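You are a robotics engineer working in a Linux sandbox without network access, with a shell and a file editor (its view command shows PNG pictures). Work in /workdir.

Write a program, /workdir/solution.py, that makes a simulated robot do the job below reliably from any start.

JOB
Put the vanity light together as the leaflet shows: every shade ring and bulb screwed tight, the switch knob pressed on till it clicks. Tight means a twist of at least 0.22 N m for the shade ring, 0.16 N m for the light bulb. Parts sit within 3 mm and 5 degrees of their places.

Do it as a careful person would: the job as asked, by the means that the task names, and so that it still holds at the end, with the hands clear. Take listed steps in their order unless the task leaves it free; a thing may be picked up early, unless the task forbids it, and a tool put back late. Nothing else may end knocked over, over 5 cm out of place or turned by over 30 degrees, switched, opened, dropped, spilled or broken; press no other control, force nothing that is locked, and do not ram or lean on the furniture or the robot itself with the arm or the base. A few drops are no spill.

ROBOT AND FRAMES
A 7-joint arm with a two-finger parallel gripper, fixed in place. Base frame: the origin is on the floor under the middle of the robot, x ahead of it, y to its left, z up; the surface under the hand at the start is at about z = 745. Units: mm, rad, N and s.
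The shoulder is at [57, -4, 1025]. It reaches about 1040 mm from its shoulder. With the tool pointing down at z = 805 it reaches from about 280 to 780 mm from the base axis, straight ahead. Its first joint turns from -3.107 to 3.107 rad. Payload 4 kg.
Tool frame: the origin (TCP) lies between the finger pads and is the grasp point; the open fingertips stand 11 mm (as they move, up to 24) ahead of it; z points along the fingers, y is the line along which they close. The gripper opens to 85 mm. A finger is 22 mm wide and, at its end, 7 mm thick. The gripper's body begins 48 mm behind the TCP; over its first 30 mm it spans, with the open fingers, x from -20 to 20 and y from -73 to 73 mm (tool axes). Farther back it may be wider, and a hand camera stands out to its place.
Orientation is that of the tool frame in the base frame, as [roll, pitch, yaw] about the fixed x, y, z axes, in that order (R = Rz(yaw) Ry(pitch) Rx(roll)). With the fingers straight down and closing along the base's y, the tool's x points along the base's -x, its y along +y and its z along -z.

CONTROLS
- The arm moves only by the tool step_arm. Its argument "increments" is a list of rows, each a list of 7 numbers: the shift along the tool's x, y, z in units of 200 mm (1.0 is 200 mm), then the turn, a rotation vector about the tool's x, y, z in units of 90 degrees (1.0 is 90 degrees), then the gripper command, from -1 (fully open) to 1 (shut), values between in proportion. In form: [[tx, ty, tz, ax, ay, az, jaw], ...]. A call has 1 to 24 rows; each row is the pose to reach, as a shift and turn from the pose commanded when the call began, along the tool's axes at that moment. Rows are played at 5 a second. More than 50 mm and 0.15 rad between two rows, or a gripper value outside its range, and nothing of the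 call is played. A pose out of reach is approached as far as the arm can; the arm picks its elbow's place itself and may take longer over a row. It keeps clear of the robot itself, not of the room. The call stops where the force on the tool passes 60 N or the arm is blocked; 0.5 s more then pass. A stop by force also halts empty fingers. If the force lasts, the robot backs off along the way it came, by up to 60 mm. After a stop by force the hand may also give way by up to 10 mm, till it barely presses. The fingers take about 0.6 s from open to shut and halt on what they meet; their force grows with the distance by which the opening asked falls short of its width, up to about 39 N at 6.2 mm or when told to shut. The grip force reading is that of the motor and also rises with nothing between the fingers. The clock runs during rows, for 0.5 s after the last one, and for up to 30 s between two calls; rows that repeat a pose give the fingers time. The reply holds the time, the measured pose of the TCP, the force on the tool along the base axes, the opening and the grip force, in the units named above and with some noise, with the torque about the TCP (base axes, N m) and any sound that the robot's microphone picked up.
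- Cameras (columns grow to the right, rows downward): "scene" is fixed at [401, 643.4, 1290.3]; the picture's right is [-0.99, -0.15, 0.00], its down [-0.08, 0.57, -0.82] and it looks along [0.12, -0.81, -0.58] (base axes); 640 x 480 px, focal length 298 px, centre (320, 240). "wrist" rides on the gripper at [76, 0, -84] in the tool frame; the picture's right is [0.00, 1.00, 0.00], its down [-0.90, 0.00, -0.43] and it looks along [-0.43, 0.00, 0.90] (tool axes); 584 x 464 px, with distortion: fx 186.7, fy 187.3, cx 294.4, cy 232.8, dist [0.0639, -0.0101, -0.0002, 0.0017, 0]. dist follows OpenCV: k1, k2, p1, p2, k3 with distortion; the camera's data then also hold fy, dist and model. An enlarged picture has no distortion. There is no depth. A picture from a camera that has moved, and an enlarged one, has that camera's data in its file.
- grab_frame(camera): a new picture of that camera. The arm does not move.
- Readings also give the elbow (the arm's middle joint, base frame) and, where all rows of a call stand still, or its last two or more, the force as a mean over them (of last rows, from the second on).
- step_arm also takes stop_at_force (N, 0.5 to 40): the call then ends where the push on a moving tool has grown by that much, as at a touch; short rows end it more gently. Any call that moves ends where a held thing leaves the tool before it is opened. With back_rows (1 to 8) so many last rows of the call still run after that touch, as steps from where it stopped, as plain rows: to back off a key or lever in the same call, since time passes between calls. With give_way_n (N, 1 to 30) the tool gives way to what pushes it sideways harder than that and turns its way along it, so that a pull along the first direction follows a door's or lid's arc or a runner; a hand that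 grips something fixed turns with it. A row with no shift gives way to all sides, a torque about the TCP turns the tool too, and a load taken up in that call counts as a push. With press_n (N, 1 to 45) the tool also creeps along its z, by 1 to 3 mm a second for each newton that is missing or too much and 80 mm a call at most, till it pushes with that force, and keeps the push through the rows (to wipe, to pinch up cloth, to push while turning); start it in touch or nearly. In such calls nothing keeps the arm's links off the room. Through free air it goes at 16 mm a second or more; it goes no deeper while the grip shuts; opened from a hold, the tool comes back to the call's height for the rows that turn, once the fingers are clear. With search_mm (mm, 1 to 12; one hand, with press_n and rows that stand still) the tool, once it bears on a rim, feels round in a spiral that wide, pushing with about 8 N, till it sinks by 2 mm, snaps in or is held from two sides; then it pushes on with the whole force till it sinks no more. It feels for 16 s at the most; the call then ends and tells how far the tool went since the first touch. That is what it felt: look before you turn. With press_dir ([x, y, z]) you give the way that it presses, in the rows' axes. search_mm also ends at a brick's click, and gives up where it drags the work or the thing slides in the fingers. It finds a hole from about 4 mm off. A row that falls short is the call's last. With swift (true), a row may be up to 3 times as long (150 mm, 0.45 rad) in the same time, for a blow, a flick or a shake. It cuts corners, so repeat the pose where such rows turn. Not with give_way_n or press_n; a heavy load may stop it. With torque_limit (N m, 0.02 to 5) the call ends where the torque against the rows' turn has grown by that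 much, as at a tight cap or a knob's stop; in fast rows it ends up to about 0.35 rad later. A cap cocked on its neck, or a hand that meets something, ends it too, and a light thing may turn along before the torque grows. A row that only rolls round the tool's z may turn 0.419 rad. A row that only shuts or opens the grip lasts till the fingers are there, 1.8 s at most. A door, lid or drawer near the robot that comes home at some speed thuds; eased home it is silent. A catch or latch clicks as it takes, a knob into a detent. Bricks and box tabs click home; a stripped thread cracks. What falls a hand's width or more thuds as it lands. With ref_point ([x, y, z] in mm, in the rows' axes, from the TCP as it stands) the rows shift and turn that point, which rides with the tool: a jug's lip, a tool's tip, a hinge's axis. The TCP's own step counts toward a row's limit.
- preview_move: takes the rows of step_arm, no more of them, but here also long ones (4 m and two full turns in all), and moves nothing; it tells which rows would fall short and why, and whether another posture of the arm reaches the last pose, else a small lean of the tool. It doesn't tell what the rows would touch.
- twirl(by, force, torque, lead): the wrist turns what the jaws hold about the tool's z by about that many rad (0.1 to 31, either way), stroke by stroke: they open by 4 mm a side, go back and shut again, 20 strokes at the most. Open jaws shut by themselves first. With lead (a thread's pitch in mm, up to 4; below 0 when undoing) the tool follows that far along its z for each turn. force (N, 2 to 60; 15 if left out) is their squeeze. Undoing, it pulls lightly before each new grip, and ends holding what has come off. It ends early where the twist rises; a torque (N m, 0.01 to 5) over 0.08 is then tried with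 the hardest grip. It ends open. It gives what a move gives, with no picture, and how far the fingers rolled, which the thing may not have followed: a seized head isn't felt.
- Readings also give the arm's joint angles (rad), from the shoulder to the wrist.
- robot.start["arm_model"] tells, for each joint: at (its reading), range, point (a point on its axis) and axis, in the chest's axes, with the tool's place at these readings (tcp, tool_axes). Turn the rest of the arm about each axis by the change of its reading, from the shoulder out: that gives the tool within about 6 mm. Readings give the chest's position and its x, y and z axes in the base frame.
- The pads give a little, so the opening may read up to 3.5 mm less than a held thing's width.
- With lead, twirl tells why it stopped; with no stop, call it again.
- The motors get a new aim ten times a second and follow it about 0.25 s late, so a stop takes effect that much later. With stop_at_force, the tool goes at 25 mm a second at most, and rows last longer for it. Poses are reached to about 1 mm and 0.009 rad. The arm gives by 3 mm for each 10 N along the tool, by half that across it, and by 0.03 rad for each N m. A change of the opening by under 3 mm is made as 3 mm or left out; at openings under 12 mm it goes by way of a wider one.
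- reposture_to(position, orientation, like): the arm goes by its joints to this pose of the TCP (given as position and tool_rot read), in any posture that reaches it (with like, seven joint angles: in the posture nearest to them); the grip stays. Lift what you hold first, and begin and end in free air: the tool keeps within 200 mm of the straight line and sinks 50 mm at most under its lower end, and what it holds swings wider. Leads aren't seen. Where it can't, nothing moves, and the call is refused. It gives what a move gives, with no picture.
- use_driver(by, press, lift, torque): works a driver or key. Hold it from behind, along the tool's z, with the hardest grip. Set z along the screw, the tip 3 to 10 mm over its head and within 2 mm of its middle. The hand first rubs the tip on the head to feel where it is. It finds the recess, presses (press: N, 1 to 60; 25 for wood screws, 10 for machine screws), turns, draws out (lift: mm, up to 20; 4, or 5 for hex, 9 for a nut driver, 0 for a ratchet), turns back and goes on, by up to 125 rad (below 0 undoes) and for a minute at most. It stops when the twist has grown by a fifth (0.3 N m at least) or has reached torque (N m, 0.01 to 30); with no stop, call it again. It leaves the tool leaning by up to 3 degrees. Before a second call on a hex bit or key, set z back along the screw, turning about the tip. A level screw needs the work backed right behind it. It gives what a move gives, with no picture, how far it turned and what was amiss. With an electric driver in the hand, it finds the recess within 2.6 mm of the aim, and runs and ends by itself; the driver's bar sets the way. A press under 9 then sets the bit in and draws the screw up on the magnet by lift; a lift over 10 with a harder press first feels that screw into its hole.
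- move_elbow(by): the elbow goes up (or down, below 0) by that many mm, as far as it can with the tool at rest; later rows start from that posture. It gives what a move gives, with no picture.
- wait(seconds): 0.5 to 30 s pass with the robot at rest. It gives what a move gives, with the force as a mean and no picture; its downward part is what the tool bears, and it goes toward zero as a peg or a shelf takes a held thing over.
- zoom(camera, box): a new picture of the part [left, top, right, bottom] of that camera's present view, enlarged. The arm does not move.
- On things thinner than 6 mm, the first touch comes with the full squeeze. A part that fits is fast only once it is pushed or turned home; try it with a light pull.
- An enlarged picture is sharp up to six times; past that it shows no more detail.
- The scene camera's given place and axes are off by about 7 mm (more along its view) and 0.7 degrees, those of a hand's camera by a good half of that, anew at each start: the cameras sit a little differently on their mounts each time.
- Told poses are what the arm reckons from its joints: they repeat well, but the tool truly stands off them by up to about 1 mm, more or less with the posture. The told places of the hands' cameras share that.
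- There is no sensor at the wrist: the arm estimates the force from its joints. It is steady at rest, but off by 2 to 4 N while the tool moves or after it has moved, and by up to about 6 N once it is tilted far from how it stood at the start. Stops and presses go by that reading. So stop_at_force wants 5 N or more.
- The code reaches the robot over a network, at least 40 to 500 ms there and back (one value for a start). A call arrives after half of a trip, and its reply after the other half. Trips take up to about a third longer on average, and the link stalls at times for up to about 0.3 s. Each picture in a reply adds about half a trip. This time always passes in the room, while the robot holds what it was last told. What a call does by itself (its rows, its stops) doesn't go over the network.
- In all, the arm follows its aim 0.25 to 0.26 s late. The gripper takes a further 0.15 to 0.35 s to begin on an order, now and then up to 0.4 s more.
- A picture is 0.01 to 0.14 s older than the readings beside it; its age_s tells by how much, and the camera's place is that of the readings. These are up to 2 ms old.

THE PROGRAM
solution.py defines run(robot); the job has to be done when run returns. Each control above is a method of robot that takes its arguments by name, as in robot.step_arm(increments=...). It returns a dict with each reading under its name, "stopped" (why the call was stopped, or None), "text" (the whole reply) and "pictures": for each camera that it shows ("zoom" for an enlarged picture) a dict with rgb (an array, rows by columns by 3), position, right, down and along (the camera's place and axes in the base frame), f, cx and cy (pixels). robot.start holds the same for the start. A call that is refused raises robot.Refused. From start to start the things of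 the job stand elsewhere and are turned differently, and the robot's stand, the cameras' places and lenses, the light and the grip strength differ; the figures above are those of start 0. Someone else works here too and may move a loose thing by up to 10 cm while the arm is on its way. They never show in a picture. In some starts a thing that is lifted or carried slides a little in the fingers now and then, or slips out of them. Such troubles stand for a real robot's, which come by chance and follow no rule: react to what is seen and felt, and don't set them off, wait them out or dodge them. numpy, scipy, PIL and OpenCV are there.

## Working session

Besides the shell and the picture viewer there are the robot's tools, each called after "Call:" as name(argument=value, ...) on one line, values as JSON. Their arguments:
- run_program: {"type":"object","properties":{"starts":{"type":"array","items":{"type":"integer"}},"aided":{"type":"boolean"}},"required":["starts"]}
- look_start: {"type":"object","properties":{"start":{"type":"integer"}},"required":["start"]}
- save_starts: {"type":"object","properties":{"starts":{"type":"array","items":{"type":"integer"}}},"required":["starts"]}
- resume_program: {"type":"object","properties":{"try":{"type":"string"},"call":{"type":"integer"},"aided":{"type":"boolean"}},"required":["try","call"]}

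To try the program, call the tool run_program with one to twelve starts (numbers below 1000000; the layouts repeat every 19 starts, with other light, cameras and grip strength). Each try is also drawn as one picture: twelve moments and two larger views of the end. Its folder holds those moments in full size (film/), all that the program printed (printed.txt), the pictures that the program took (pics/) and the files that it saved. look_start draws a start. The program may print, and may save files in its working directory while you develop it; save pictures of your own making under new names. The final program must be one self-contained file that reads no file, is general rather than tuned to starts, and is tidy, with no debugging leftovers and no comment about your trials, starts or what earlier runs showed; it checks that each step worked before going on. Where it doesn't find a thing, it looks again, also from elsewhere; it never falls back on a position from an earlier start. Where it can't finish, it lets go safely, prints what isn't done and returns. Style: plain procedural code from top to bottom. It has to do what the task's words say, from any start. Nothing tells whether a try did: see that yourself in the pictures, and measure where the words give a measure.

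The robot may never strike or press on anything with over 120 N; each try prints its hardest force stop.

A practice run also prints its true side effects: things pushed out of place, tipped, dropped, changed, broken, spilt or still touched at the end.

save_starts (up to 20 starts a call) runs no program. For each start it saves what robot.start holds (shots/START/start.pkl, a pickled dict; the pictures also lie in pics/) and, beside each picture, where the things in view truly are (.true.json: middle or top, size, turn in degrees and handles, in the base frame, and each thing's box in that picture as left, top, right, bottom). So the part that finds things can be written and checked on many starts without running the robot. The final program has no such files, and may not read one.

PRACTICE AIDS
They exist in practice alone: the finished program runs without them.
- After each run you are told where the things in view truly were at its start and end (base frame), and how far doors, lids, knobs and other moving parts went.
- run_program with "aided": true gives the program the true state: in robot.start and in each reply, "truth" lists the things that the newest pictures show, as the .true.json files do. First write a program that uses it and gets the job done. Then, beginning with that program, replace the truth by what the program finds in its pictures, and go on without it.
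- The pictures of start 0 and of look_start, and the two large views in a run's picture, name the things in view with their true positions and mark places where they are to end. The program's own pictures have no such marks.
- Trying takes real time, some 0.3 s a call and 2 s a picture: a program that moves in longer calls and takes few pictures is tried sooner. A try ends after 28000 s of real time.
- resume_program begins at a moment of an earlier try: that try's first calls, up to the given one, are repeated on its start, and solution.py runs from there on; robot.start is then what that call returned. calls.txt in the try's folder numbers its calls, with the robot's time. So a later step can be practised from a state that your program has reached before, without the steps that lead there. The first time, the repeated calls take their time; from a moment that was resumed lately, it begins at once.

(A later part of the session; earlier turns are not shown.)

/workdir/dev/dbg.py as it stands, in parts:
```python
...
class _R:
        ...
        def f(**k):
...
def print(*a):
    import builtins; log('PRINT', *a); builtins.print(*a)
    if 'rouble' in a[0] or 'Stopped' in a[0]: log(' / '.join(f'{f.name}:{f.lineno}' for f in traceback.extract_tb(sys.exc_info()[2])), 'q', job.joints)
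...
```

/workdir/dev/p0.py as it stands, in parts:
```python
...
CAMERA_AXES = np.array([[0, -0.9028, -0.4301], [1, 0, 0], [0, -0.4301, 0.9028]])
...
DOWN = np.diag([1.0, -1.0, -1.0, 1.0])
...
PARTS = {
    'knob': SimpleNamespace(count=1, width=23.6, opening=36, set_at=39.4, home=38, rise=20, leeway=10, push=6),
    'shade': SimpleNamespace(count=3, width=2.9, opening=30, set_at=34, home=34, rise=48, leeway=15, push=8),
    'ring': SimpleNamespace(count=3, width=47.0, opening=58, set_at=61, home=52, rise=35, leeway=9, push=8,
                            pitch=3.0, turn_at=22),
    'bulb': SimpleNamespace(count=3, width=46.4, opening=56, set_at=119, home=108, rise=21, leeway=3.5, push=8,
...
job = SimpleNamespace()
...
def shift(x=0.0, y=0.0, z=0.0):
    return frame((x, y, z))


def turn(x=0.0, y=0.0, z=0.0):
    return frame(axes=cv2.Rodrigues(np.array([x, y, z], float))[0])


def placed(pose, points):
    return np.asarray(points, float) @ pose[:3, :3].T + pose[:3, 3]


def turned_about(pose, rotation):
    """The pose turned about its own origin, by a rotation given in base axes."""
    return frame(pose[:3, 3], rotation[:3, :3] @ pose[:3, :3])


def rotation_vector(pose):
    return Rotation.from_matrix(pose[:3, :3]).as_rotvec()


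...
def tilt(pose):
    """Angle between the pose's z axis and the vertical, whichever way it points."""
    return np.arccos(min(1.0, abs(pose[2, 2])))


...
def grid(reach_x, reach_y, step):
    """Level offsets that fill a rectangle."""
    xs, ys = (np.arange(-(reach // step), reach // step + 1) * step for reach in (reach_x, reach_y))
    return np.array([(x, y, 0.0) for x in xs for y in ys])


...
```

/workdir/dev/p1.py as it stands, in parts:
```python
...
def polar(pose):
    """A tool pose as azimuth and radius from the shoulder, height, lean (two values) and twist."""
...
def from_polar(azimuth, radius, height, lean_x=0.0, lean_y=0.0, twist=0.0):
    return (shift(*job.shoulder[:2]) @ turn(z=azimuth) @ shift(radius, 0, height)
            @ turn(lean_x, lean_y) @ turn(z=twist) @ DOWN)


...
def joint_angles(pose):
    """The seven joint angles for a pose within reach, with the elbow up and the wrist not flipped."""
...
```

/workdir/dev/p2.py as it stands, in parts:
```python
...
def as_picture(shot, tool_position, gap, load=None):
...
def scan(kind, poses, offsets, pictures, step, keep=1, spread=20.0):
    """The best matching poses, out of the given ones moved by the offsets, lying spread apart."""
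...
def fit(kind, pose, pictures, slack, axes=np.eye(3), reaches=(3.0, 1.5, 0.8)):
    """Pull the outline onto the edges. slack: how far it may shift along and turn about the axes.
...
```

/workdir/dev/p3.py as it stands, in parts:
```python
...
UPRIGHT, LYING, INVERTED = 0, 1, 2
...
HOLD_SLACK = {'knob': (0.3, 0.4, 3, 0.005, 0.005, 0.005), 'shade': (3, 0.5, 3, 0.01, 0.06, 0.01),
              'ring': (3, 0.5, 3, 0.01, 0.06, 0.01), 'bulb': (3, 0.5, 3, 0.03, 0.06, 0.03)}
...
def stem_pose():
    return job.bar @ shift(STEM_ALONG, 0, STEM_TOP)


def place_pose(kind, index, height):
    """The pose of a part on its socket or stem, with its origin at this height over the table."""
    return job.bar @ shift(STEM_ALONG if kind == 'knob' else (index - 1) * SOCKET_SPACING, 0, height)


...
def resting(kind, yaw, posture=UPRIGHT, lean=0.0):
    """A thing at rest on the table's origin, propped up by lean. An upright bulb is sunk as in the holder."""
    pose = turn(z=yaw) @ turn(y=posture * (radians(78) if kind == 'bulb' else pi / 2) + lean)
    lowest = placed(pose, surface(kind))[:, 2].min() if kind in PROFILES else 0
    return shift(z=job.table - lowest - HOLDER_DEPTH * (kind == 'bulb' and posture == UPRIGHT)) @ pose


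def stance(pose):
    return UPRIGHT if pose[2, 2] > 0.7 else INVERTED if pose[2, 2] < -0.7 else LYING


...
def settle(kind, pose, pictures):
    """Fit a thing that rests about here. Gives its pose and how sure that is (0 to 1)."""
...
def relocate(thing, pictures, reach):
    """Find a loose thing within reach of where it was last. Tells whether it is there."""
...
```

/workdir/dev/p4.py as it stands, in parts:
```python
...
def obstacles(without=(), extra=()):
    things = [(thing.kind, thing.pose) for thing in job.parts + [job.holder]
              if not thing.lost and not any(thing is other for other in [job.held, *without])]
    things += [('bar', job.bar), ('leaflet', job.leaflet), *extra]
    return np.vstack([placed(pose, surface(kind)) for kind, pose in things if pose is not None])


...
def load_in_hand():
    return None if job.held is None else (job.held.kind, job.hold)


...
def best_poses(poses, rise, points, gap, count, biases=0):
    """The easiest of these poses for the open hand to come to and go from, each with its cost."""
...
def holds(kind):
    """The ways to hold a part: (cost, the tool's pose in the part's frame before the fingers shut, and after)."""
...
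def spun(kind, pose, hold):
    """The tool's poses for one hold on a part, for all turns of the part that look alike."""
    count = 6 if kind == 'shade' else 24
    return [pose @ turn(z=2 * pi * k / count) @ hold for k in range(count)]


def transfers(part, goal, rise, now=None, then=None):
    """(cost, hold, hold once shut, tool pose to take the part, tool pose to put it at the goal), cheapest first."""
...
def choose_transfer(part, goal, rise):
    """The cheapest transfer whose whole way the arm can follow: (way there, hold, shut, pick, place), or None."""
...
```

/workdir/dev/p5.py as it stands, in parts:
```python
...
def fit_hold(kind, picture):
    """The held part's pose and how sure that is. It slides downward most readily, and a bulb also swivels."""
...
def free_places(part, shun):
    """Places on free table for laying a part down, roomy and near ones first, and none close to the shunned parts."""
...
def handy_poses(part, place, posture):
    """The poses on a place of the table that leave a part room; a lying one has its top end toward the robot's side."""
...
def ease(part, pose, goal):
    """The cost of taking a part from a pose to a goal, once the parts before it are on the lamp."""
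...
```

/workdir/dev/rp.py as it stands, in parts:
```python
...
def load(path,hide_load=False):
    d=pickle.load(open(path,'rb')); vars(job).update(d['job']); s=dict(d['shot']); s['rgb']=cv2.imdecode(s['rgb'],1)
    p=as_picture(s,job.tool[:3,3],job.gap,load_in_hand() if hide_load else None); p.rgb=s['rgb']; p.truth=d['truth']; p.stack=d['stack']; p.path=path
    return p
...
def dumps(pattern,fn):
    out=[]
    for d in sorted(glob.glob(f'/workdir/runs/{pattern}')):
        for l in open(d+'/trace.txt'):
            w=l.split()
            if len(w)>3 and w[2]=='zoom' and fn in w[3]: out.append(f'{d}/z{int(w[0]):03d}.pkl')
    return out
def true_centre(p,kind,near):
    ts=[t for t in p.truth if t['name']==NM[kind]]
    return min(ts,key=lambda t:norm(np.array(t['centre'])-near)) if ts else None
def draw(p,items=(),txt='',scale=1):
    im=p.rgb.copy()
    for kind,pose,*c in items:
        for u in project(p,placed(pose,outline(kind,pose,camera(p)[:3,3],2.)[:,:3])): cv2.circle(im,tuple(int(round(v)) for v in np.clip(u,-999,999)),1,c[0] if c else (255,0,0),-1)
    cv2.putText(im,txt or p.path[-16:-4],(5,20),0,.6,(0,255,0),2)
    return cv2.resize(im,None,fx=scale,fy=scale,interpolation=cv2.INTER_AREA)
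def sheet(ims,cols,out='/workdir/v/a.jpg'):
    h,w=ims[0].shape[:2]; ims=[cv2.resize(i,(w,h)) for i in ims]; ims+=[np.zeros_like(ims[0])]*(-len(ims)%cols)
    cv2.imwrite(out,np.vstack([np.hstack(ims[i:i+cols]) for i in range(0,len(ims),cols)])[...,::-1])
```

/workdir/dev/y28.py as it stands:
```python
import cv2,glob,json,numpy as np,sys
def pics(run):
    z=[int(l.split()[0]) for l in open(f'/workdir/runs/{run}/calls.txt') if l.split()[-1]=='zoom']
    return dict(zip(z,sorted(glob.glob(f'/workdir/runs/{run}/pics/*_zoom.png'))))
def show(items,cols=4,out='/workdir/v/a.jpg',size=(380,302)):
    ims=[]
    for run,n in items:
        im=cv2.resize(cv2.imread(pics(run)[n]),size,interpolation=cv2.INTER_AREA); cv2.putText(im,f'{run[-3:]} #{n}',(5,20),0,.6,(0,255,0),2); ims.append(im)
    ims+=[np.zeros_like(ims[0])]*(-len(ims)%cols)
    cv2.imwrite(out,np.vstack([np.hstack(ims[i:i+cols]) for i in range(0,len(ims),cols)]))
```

```bash
cd /workdir && python3 dev/final.py; grep -E "stem|hold|place|put on|inspect|   bar|press" runs/043_start1235/log.txt | cut -c1-200; cat > dev/y30.py <<'E'
exec(open('/workdir/dev/rp.py').read())
import json
exec(open('/workdir/dev/y28.py').read())
fs=dumps('043*','measure_place'); p0=load(fs[0],True); st=dict(vars(job))
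P=pics('040_start1235')
j0=pickle.load(open(fs[0],'rb'))['shot']
off=placed(inv(p0.tool),j0['position'])
def pic(n,gap=85,load=None):
    j=json.load(open(P[n][:-3]+'json')); j['rgb']=cv2.imread(P[n])[...,::-1].copy()
    ax=np.column_stack([j['right'],j['down'],j['along']]); R=ax@CAMERA_AXES.T
    p=as_picture(j,np.array(j['position'])-R@off,gap,load); p.rgb=j['rgb']; p.path=f'{n:012d}.pkl'; return p
E
cat > dev/y31.py <<'E'
exec(open('/workdir/dev/y30.py').read())
ims=[]
for p in (p0,pic(64,24,load_in_hand())):
    exp=stem_pose(); print('expected',exp[:3,3])
    found=scan('stem',[exp],grid(6,6,1),[p],1.0,3,2)
    fits=[fit('stem',q,[p],(2,2,.5,.001,.001,.001),reaches=(1.5,.8)) for q in found+[exp]]
    print([(round(s,2),q[:3,3]-exp[:3,3]) for q,s in fits])
    ims.append(draw(p,[('stem',exp,(0,0,255)),('stem',max(fits[:-1],key=lambda f:f[1])[0])]))
p=pic(63,24); pose,s=fit_hold('knob',p); print('hold',s,(inv(p.tool)@pose-job.hold)[:3,3]); ims.append(draw(p,[('knob',pose)]))
sheet(ims,3)
E
python3 dev/y31.py
```

```text
unused top: ['run']
1802 lines; longest 120 0 over 120
[39 75s] stem {0: 0.19117647058823528, 2: 0.6119402985074627} 744.37 [ 72.57   0.47 -80.8 ]
[39 75s]    candidate holder 0.99 [ 460. -210.  744.] 0.0
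[39 75s]    candidate holder 0.57 [ 460. -135.  744.] 0.0
[39 75s]    candidate holder 0.55 [ 460. -285.  744.] 0.0
[39 75s] stock [('knob', array([ 653., -454.])), ('shade', array([ 432., -459.])), ('shade', array([839., 290.])), ('shade', array([473., 276.])), ('ring', array([509., -28.])), ('ring', array([508., 
[45 100s]    bar [-0.1   0.31] -0.03 100.08
[53 111s] plan knob pick [ -0.65 746.67 773.28   0.01  -0.09   0.12] place [ -0.51 712.06 801.73   0.01  -0.09   0.08] hold [ 0. -5.  0.] 17.98
[63 131s] hold knob 0.75 [-0.34  0.25  0.29] [-0.01 -0.01 -0.  ] | true-est [-0.7 -1.2 -0. ] tilt 0 est 0
[64 131s] place knob [0.3  0.14 0.  ] -0.05
[68 139s] put on knob [ 0.39 -0.09  0.04]
[73 145s] inspect knob 0.98 [ 0.42 -0.19 -0.85] [-0.28 -0.06  0.  ] | true-est [ 0.5 -0.4  2.5] tilt 0 est 0
[78 156s] press 20 [ 0.09 -0.59 -1.05] True
[84 164s] inspect knob 0.97 [ 0.03 -0.05 -0.04] [-0.29  0.08  0.  ] | true-est [0.4 0.2 0.7] tilt 0 est 0
expected [ 681.31 -349.35  784.37]
[(0.85, array([ 0.28,  0.15, -0.05])), (0.55, array([ 1.41, -0.05,  0.07])), (0.34, array([ 6.  , -6.03, -0.05])), (0.85, array([ 0.28,  0.15, -0.05]))]
expected [ 681.31 -349.35  784.37]
[(0.87, array([ 0.31, -0.02, -0.08])), (0.47, array([ 1.44, -0.18,  0.04])), (0.27, array([ 5.55, -1.16, -0.04])), (0.87, array([ 0.31, -0.02, -0.08]))]
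hold 0.8955223880597016 [-0.01  0.17  0.68]
```

View /workdir/v/a.jpg

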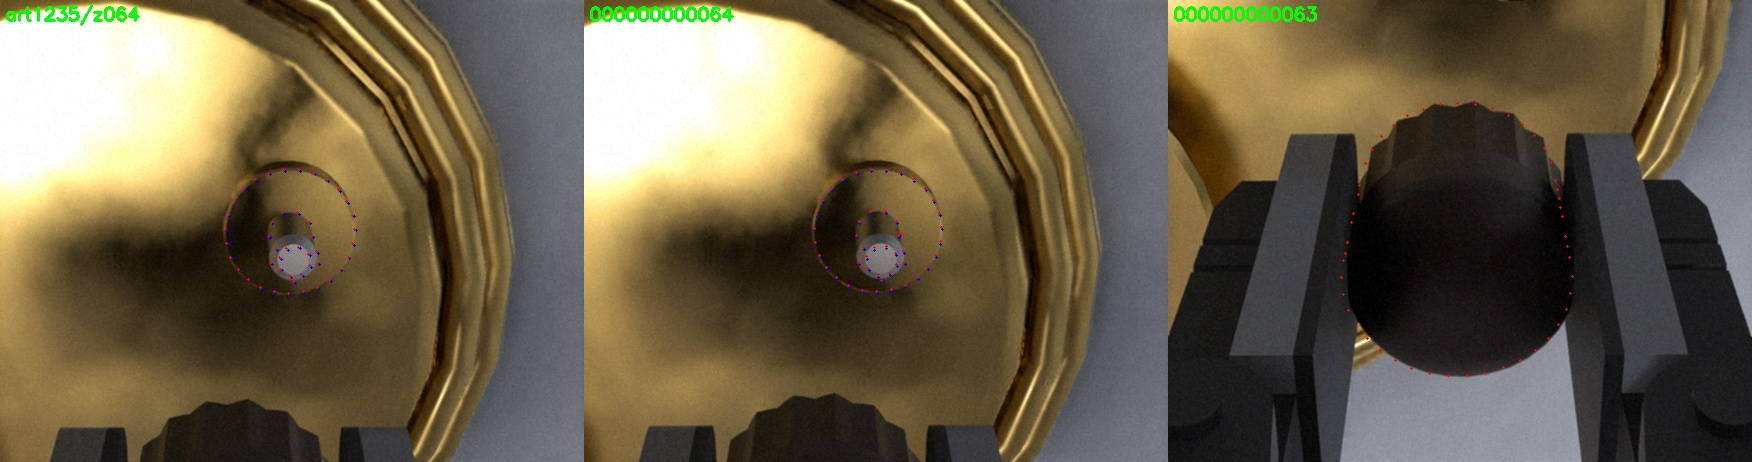

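```bash
cd /workdir && cat > dev/y32.py <<'E'
exec(open('/workdir/dev/y30.py').read())
Q=pics('043_start1235')
for n in (39,45,50,55,63):
    print(n,np.array(json.load(open(P[n][:-3]+'json'))['position'])-json.load(open(Q[n][:-3]+'json'))['position'])
ph=load(dumps('043*','measure_hold')[0]); h0=job.hold.copy(); m0=job.mount.copy()
rng=np.random.default_rng(0)
for name,p in (('fail',pic(63,24)),('ok',ph)):
    exp=p.tool@h0; axes=p.tool[:3,:3]; slides=grid(12,14,2)[:,[0,2,1]]@axes.T
    job.mount=m0
    seeds=[shift(z=-s)@exp for s in (0,3,6)]+scan('knob',[exp],slides,[p],2.,3,3)
    for q in seeds:
        f,s=fit('knob',q,[p],HOLD_SLACK['knob'],axes); print(name,(inv(p.tool)@q-h0)[:3,3],'->',(inv(p.tool)@f-h0)[:3,3],round(s,2))
    out=[]
    for k in range(40):
        job.mount=m0@shift(*rng.normal(0,.3,3))@turn(*rng.normal(0,.002,3)); job.hold=shift(*rng.normal(0,.3,3))@h0
        f,s=fit_hold('knob',p); out.append([*(inv(p.tool)@f-h0)[:3,3],s])
    out=np.array(out); print(out[np.abs(out[:,0])>1.5],np.percentile(out[:,3],[0,50,100]))
E
python3 dev/y32.py
```

```text
39 [0.1 0.1 0.7]
45 [ 1.5 -0.2 -0.1]
50 [ 0.3 -0.2  0. ]
55 [ 0.6  0.4 -0.2]
63 [ 0.4 -1.4 -0.2]
fail [ 0. -0.  0.] -> [-0.04  0.21  0.57] 0.75
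fail [-0.24  0.01  2.99] -> [-0.29  0.22  0.94] 0.8
fail [-0.48  0.03  5.98] -> [-0.58 -0.05  2.49] 0.62
fail [-2. -0.  2.] -> [-1.96  0.16  2.87] 0.83
fail [-4. -0.  6.] -> [-3.93  0.14  5.15] 0.71
fail [ 2. -0. -2.] -> [ 1.94  0.01 -1.69] 0.48
[[-1.59 -0.01  1.99  0.8 ]
 [-1.92  0.01  1.79  0.85]
 [-1.83  0.16  2.15  0.96]
 [-1.72  0.06  2.02  0.95]] [0.65 0.84 0.96]
ok [-0. -0. -0.] -> [-0.07  0.25 -0.09] 0.7
ok [-0.26 -0.    2.99] -> [-0.34  0.25  0.29] 0.75
ok [-0.52 -0.    5.98] -> [-0.53 -0.21  5.6 ] 0.69
ok [-2. -0.  4.] -> [-2.02  0.14  2.24] 0.82
ok [-6. -0.  8.] -> [-5.95  0.01  7.05] 0.71
ok [-0. -0. -0.] -> [-0.07  0.25 -0.09] 0.7
[[-1.99 -0.05  1.26  0.87]
 [-1.87 -0.38  1.7   0.8 ]
 [-2.01  0.17  2.28  0.82]
 [-2.04  0.29  2.09  0.82]
 [-2.16  0.11  2.36  0.87]
 [-2.34 -0.24  1.85  0.82]
 [-2.28  0.53  2.34  0.82]] [0.67 0.77 0.92]
```

```bash
cd /workdir && cat > dev/y33.py <<'E'
exec(open('/workdir/dev/rp.py').read())
kind=sys.argv[1]; rows=[]
for f in dumps('02[2-5]*','measure_hold')+dumps('0[34]*','measure_hold'):
    d=pickle.load(open(f,'rb'))
    if d['job']['held'].kind!=kind or not d['truth']: continue
    p=load(f); exp=p.tool@job.hold; c=[0,0,{'bulb':-18,'shade':30}.get(kind,0)]
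    tc=true_centre(p,kind,placed(exp,c))
    if tc is None: continue
    pose,s=fit_hold(kind,p); R=p.tool[:3,:3].T
    t=R@(np.array(tc['centre'])-placed(exp,c)); e=R@(placed(pose,c)-placed(exp,c))
    rows.append([*t,*e,s,np.degrees(tilt(p.tool))])
    if norm((t-e)[[0,2]])>2.2 or abs(t[0])>1.7 or s<.55: print(f[-22:],'true',t.round(1),'est',e.round(1),round(s,2),'tool tilt',round(np.degrees(tilt(p.tool))),'tilt',tc['tilt'])
rows=np.array(rows); print(len(rows),'true mean',rows[:,:3].mean(0),'sd',rows[:,:3].std(0),'err mean',(rows[:,3:6]-rows[:,:3]).mean(0),'sd',(rows[:,3:6]-rows[:,:3]).std(0),'score',np.percentile(rows[:,6],[0,5,50]))
E
(OMP_NUM_THREADS=1 python3 dev/y33.py ring > /tmp/ring.txt 2>&1 &); OMP_NUM_THREADS=1 python3 dev/y33.py knob; sleep 20; echo RING; cat /tmp/ring.txt
```

```text
RING
Traceback (most recent call last):
  File "/workdir/dev/y33.py", line 3, in <module>
    for f in dumps('02[2-5]*','measure_hold')+dumps('0[34]*','measure_hold'):
                                              ~~~~~^^^^^^^^^^^^^^^^^^^^^^^^^
  File "<string>", line 16, in dumps
FileNotFoundError: [Errno 2] No such file or directory: '/workdir/runs/035_start200/trace.txt'Traceback (most recent call last):
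  File "/workdir/dev/y33.py", line 3, in <module>
    for f in dumps('02[2-5]*','measure_hold')+dumps('0[34]*','measure_hold'):
                                              ~~~~~^^^^^^^^^^^^^^^^^^^^^^^^^
  File "<string>", line 16, in dumps
FileNotFoundError: [Errno 2] No such file or directory: '/workdir/runs/035_start200/trace.txt'
```

```bash
cd /workdir && sed -i "s|        for l in open(d+'/trace.txt'):|        for l in (open(d+'/trace.txt') if glob.glob(d+'/trace.txt') else []):|" dev/rp.py; (OMP_NUM_THREADS=1 python3 dev/y33.py ring > /tmp/ring.txt 2>&1 &); OMP_NUM_THREADS=1 python3 dev/y33.py knob | cut -c1-170; sleep 30; echo RING; cut -c1-170 /tmp/ring.txt | tail -22
```

```text
s/022_start51/z062.pkl true [-0.3  0.6 -0.6] est [-2.  -0.1  2.3] 0.86 tool tilt 20 tilt 0
s/022_start51/z084.pkl true [-0.4  0.1  3.7] est [ 0.  -0.   0.1] 0.88 tool tilt 32 tilt 11
s/024_start81/z090.pkl true [ 1.  -1.1  0.9] est [-0.  -0.2 -1.6] 0.88 tool tilt 0 tilt 180
s/024_start81/z112.pkl true [ 0.7 -0.7  2.9] est [ 0.  -0.1 -0.2] 0.9 tool tilt 0 tilt 180
s/024_start81/z206.pkl true [ 2.3  0.1 -0.3] est [-0.1 -0.1 -1.7] 0.76 tool tilt 20 tilt 180
s/024_start81/z228.pkl true [2.4 0.1 1.3] est [-0.  -0.1 -0.1] 0.76 tool tilt 20 tilt 180
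s/024_start81/z344.pkl true [-0.5 -1.6  2. ] est [ 0.  -0.1 -0.2] 0.89 tool tilt 20 tilt 179
s/024_start81/z559.pkl true [ 2.   0.1 -1.5] est [-0.1 -0.  -2.6] 0.77 tool tilt 20 tilt 179
s/024_start81/z581.pkl true [2.7 0.3 0.8] est [-0.1  0.  -0.2] 0.79 tool tilt 20 tilt 179
s/024_start81/z813.pkl true [ 0.9 -1.1  2.2] est [-0.  -0.2 -0.1] 0.86 tool tilt 0 tilt 180
s/024_start81/z930.pkl true [ 0.6 -0.3  1.3] est [-0.  -0.1 -1.1] 0.87 tool tilt 0 tilt 179
s/024_start81/z952.pkl true [ 1.2 -1.2  0.5] est [-0.  -0.1 -2.4] 0.82 tool tilt 0 tilt 179
/030_start100/z085.pkl true [-0.3 -0.1  0.1] est [-2.  -0.1  2.2] 0.85 tool tilt 0 tilt 1
s/030_start86/z085.pkl true [ 0.5  0.3 -1.4] est [ 0.1 -0.   0.8] 0.58 tool tilt 0 tilt 25
s/030_start87/z085.pkl true [ 1.1  0.3 -1.8] est [-0.5 -0.1  6.4] 0.64 tool tilt 5 tilt 15
s/030_start97/z085.pkl true [ 0.4  0.3 -1.7] est [-2.1 -0.   1.7] 0.86 tool tilt 0 tilt 9
s/031_start97/z063.pkl true [ 0.5  0.1 -0.7] est [-1.9 -0.1  1.9] 0.91 tool tilt 0 tilt 0
/032_start112/z061.pkl true [-1.8 -0.1 -1. ] est [-2.  -0.2  0.5] 0.92 tool tilt 0 tilt 0
118 true mean [ 0.07 -0.12  0.05] sd [0.74 0.63 0.95] err mean [-0.28  0.08  0.01] sd [0.77 0.56 1.4 ] score [0.56 0.72 0.87]
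RING
s/023_start65/z304.pkl true [-0.5 -1.1  1.1] est [ 0.5 -0.3 -0.9] 0.88 tool tilt 0 tilt 0
s/023_start70/z299.pkl true [-1.5  0.2  1.9] est [-0.6  0.  -0.4] 0.84 tool tilt 0 tilt 1
s/024_start76/z381.pkl true [-0.4  1.6  0. ] est [ 1.1  0.7 -2.1] 0.89 tool tilt 0 tilt 180
s/024_start83/z277.pkl true [-1.3  0.9  1.1] est [ 0.1 -0.2 -0.7] 0.93 tool tilt 0 tilt 1
s/025_start88/z337.pkl true [-0.5 -0.2  1.6] est [ 0.8 -0.1 -0.9] 0.84 tool tilt 0 tilt 0
s/025_start89/z417.pkl true [-0.4  0.2  1.7] est [ 0.3  0.1 -0.6] 0.87 tool tilt 0 tilt 0
s/025_start89/z459.pkl true [-0.4  0.1  1.3] est [ 0.5 -0.3 -1. ] 0.91 tool tilt 0 tilt 0
s/025_start90/z507.pkl true [-0.4 -0.5 -0. ] est [ 1.2  0.  -1.7] 0.95 tool tilt 0 tilt 180
s/025_start93/z596.pkl true [-0.2  0.7  0.6] est [ 1.  -0.1 -1.6] 0.92 tool tilt 0 tilt 180
/032_start108/z195.pkl true [-2.2 -0.7  0.4] est [-0.5  0.2 -0.3] 0.86 tool tilt 0 tilt 0
/034_start118/z193.pkl true [-1.8 -0.6  0.6] est [-0.4  0.5 -0.3] 0.91 tool tilt 0 tilt 0
158 true mean [-0.08  0.01  0.08] sd [0.59 0.59 0.89] err mean [ 0.57 -0.13 -0.7 ] sd [0.48 0.53 0.68] score [0.8  0.83 0.89]
```

```bash
cd /workdir && cat > dev/y34.py <<'E'
exec(open('/workdir/dev/y30.py').read())
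k=job.parts[0]; job.held=None; k.socket=None; k.fell=True; k.lost=True; k.pose=stem_pose(); k.searches=1
def rep(n,pose,s=None): print(n,pose[:3,3],'axis',pose[:3,2],'stance',stance(pose),s)
print(relocate(k,[pic(89)],160)); rep(89,k.pose)
ims=[]
for n in (97,103,109,114,125):
    p=pic(n,36 if n in(114,125) else 85)
    pose,s=settle('knob',k.pose,[p]); rep(n,pose,round(s,2))
    pose2,s2=settle('knob',k.pose@turn(x=pi),[p]); rep(n,pose2,round(s2,2))
    if n>110:
        best=max((settle('knob',shift(*o)@turned_about(k.pose,turn(z=a)),[p]) for a in radians(range(0,360,15)) for o in grid(2,2,2)),key=lambda f:f[1]); rep('best',*best)
        ims.append(cv2.resize(draw(p,[('knob',pose,(0,0,255)),('knob',best[0])])[100:380,130:450],None,fx=2,fy=2))
    elif s>.62: k.pose=pose
sheet(ims,2)
E
python3 dev/y34.py
```

```text
True
89 [ 741.97 -491.48  756.24] axis [ 0.16  0.99 -0.  ] stance 1 None
97 [ 741.95 -492.35  756.24] axis [ 0.19  0.98 -0.  ] stance 1 0.71
97 [ 741.48 -494.04  756.24] axis [-0.18 -0.98  0.  ] stance 1 0.56
103 [ 742.21 -492.68  756.24] axis [ 0.19  0.98 -0.  ] stance 1 0.72
103 [ 741.69 -494.18  756.25] axis [-0.17 -0.99  0.  ] stance 1 0.55
109 [ 742.32 -492.65  756.24] axis [ 0.21  0.98 -0.  ] stance 1 0.69
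109 [ 741.68 -494.5   756.24] axis [-0.2  -0.98  0.  ] stance 1 0.61
114 [ 743.33 -491.78  756.27] axis [0.12 0.99 0.  ] stance 1 0.89
114 [ 742.95 -493.06  756.29] axis [-0.16 -0.99 -0.  ] stance 1 0.83
best [ 743.17 -491.78  756.3 ] axis [0.13 0.99 0.  ] stance 1 0.9344262295081968
125 [ 740.63 -490.31  756.3 ] axis [ 0.16  0.99 -0.  ] stance 1 0.89
125 [ 740.19 -491.31  756.43] axis [-0.15 -0.99 -0.  ] stance 1 0.62
best [ 740.73 -490.34  756.28] axis [ 0.16  0.99 -0.  ] stance 1 0.9206349206349206
```

View /workdir/v/a.jpg

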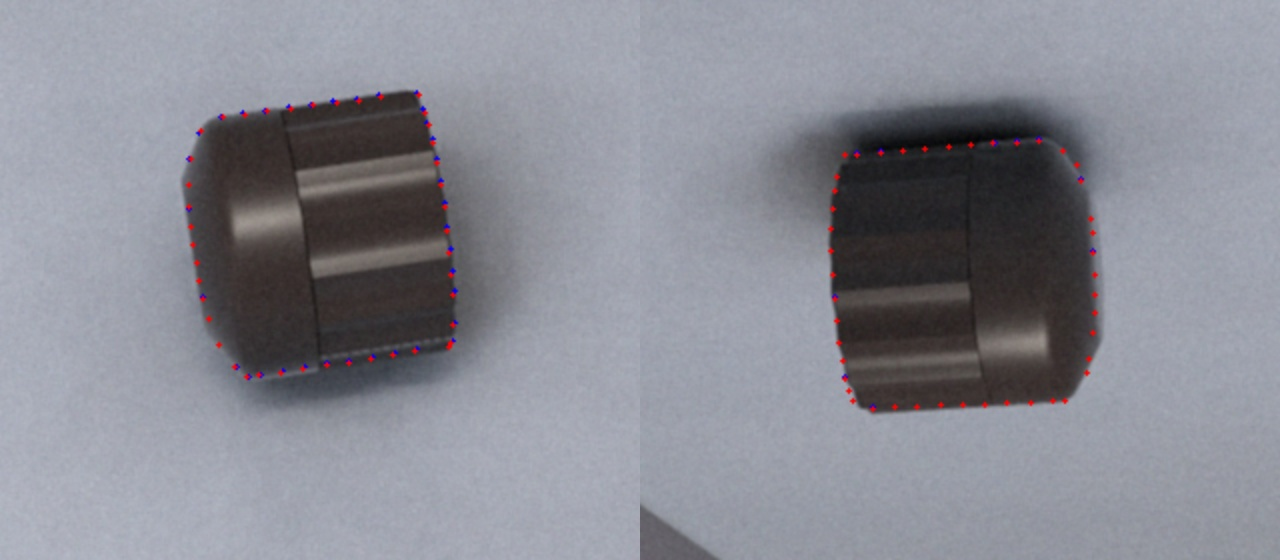

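```bash
cd /workdir && cat > dev/y35.py <<'E'
exec(open('/workdir/dev/y30.py').read())
k=job.parts[0]; job.held=None; k.socket=None; k.fell=True; k.lost=False; k.searches=1; k.tried=[]
def can_follow(p): return True
job.tool=from_polar(-.6,600,1015,0,-.6); job.gap=36; job.joints=joint_angles(job.tool)
for yaw in (82,78,-98,-102):
    k.pose=shift(742,-492)@resting('knob',radians(yaw),LYING)
    pts=obstacles(); print('yaw',yaw,'r',norm(k.pose[:2,3]-job.shoulder[:2]).round(),'az',np.degrees(polar(k.pose@DOWN)[0]).round())
    for cost,hold,shut in holds('knob'):
        b=best_poses(spun('knob',k.pose,hold),25,pts,36,2)
        if b: print('  hold',cost,np.degrees(rotation_vector(hold@DOWN)).round(),[(round(c,1),round(np.degrees(tilt(q)))) for c,q in b])
    t=time.time(); n=0
    for posture,place in product([UPRIGHT,LYING,INVERTED],free_places(k,())):
        toppled=posture!=UPRIGHT
        onward=handy_poses(k,place,posture-1) if toppled else [place_pose('knob',1,PARTS['knob'].set_at)]
        for goal in handy_poses(k,place,posture):
            tr=transfers(k,goal,25)
            if tr and n<4:
                n+=1; print('   ',posture,place.round(),round(tr[0][0],1),[round(ease(k,goal,f),1) for f in onward], choose_transfer(k,goal,25) is not None)
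    print('  ',n,time.time()-t)
print(np.round(free_places(k,())))
E
OMP_NUM_THREADS=1 python3 dev/y35.py | cut -c1-200
```

```text
yaw 82 r 841.0 az -36.0
   0 0.8688139915466309
yaw 78 r 841.0 az -36.0
   0 0.8687458038330078
yaw -98 r 841.0 az -36.0
   0 0.8671588897705078
yaw -102 r 841.0 az -36.0
   0 0.8656840324401855
[[ 564. -388.]
 [ 671. -459.]
 [ 821. -345.]
 [ 559. -328.]
 [ 548. -209.]
 [ 628. -422.]
 [ 554. -268.]
 [ 747. -412.]
 [ 543. -149.]
 [ 501. -353.]]
```

```bash
cd /workdir && cat > dev/y36.py <<'E'
exec(open('/workdir/dev/y30.py').read())
job.area=job.area*[1,1,0]-[0,0,2000]
pts=np.array([[5000.,0,0]])
for kind in ('knob','ring','bulb'):
  for posture in ((LYING,INVERTED,UPRIGHT) if kind!='bulb' else (LYING,)):
    print(kind,posture)
    for r in (300,720,780,830,880,930,980):
        row=''
        for yaw in (range(0,181,15) if posture==LYING else [0]):
            pose=shift(job.shoulder[0]+r,job.shoulder[1])@resting(kind,radians(yaw),posture)
            c=[cost+b[0][0] for cost,hold,_ in holds(kind) for b in [best_poses(spun(kind,pose,hold),25,pts,PARTS[kind].opening,1)] if b]
            row+=f'{min(c):3.0f}' if c else '  .'
        print(f'  {r} {row}',end='\n' if posture==LYING else '')
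    print()
E
OMP_NUM_THREADS=1 python3 dev/y36.py
```

```text
knob 1
  300   3  3  3  3  3  3  3  3  3  3  3  3  3
  720   4  4  4  4  4  4  4  4  4  4  4  4  4
  780   4  4  4  4  4  5  5  5  4  4  4  4  4
  830   4  4  4  4  .  .  .  .  .  4  4  4  4
  880   4  4  4  6  .  .  .  .  .  6  4  4  4
  930   5  5  6  .  .  .  .  .  .  .  6  5  5
  980   6  6  .  .  .  .  .  .  .  .  .  6  6

knob 2
  300   4  720   4  780   4  830   4  880   4  930   5  980   6
knob 0
  300   0  720   1  780   2  830   3  880   4  930   5  980   6
ring 1
  300   2  2  2  2  2  2  2  2  3  3  3  3  3
  720   3  3  3  3  3  3  3  2  2  2  2  2  2
  780   4  4  4  4  3  3  3  3  2  2  2  2  2
  830   4  4  4  4  4  4  4  4  4  2  2  2  2
  880   4  4  4  5  5  5  5  5  5  3  2  2  2
  930   4  4  5  .  6  5  5  5  6  .  3  2  2
  980   5  5  .  .  .  6  6  6  .  .  .  3  2

ring 2
  300   4  720   4  780   4  830   4  880   4  930   4  980   5
ring 0
  300   0  720   0  780   1  830   1  880   2  930   2  980   3
bulb 1
  300   3  2  1  1  0  0  0  0  0  0  0  0  0
  720   4  2  1  1  1  1  1  0  0  0  0  0  0
  780   .  .  6  3  3  2  2  2  1  1  0  0  0
  830   .  .  . 11  6  6  6  5  3  1  1  1  1
  880   .  .  .  .  .  9  7  7  5  2  1  1  1
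  930   .  .  .  .  .  .  .  .  .  4  2  2  2
  980   .  .  .  .  .  .  .  .  .  .  5  3  2
```

```bash
cd /workdir && cmp solution.py dev/final_v2.py && echo same && wc -l solution.py dev/p*.py
```

```text
same
  1802 solution.py
   301 dev/p0.py
   131 dev/p1.py
   202 dev/p2.py
   274 dev/p3.py
   239 dev/p4.py
   674 dev/p5.py
    21 dev/plan.py
  3644 total
```

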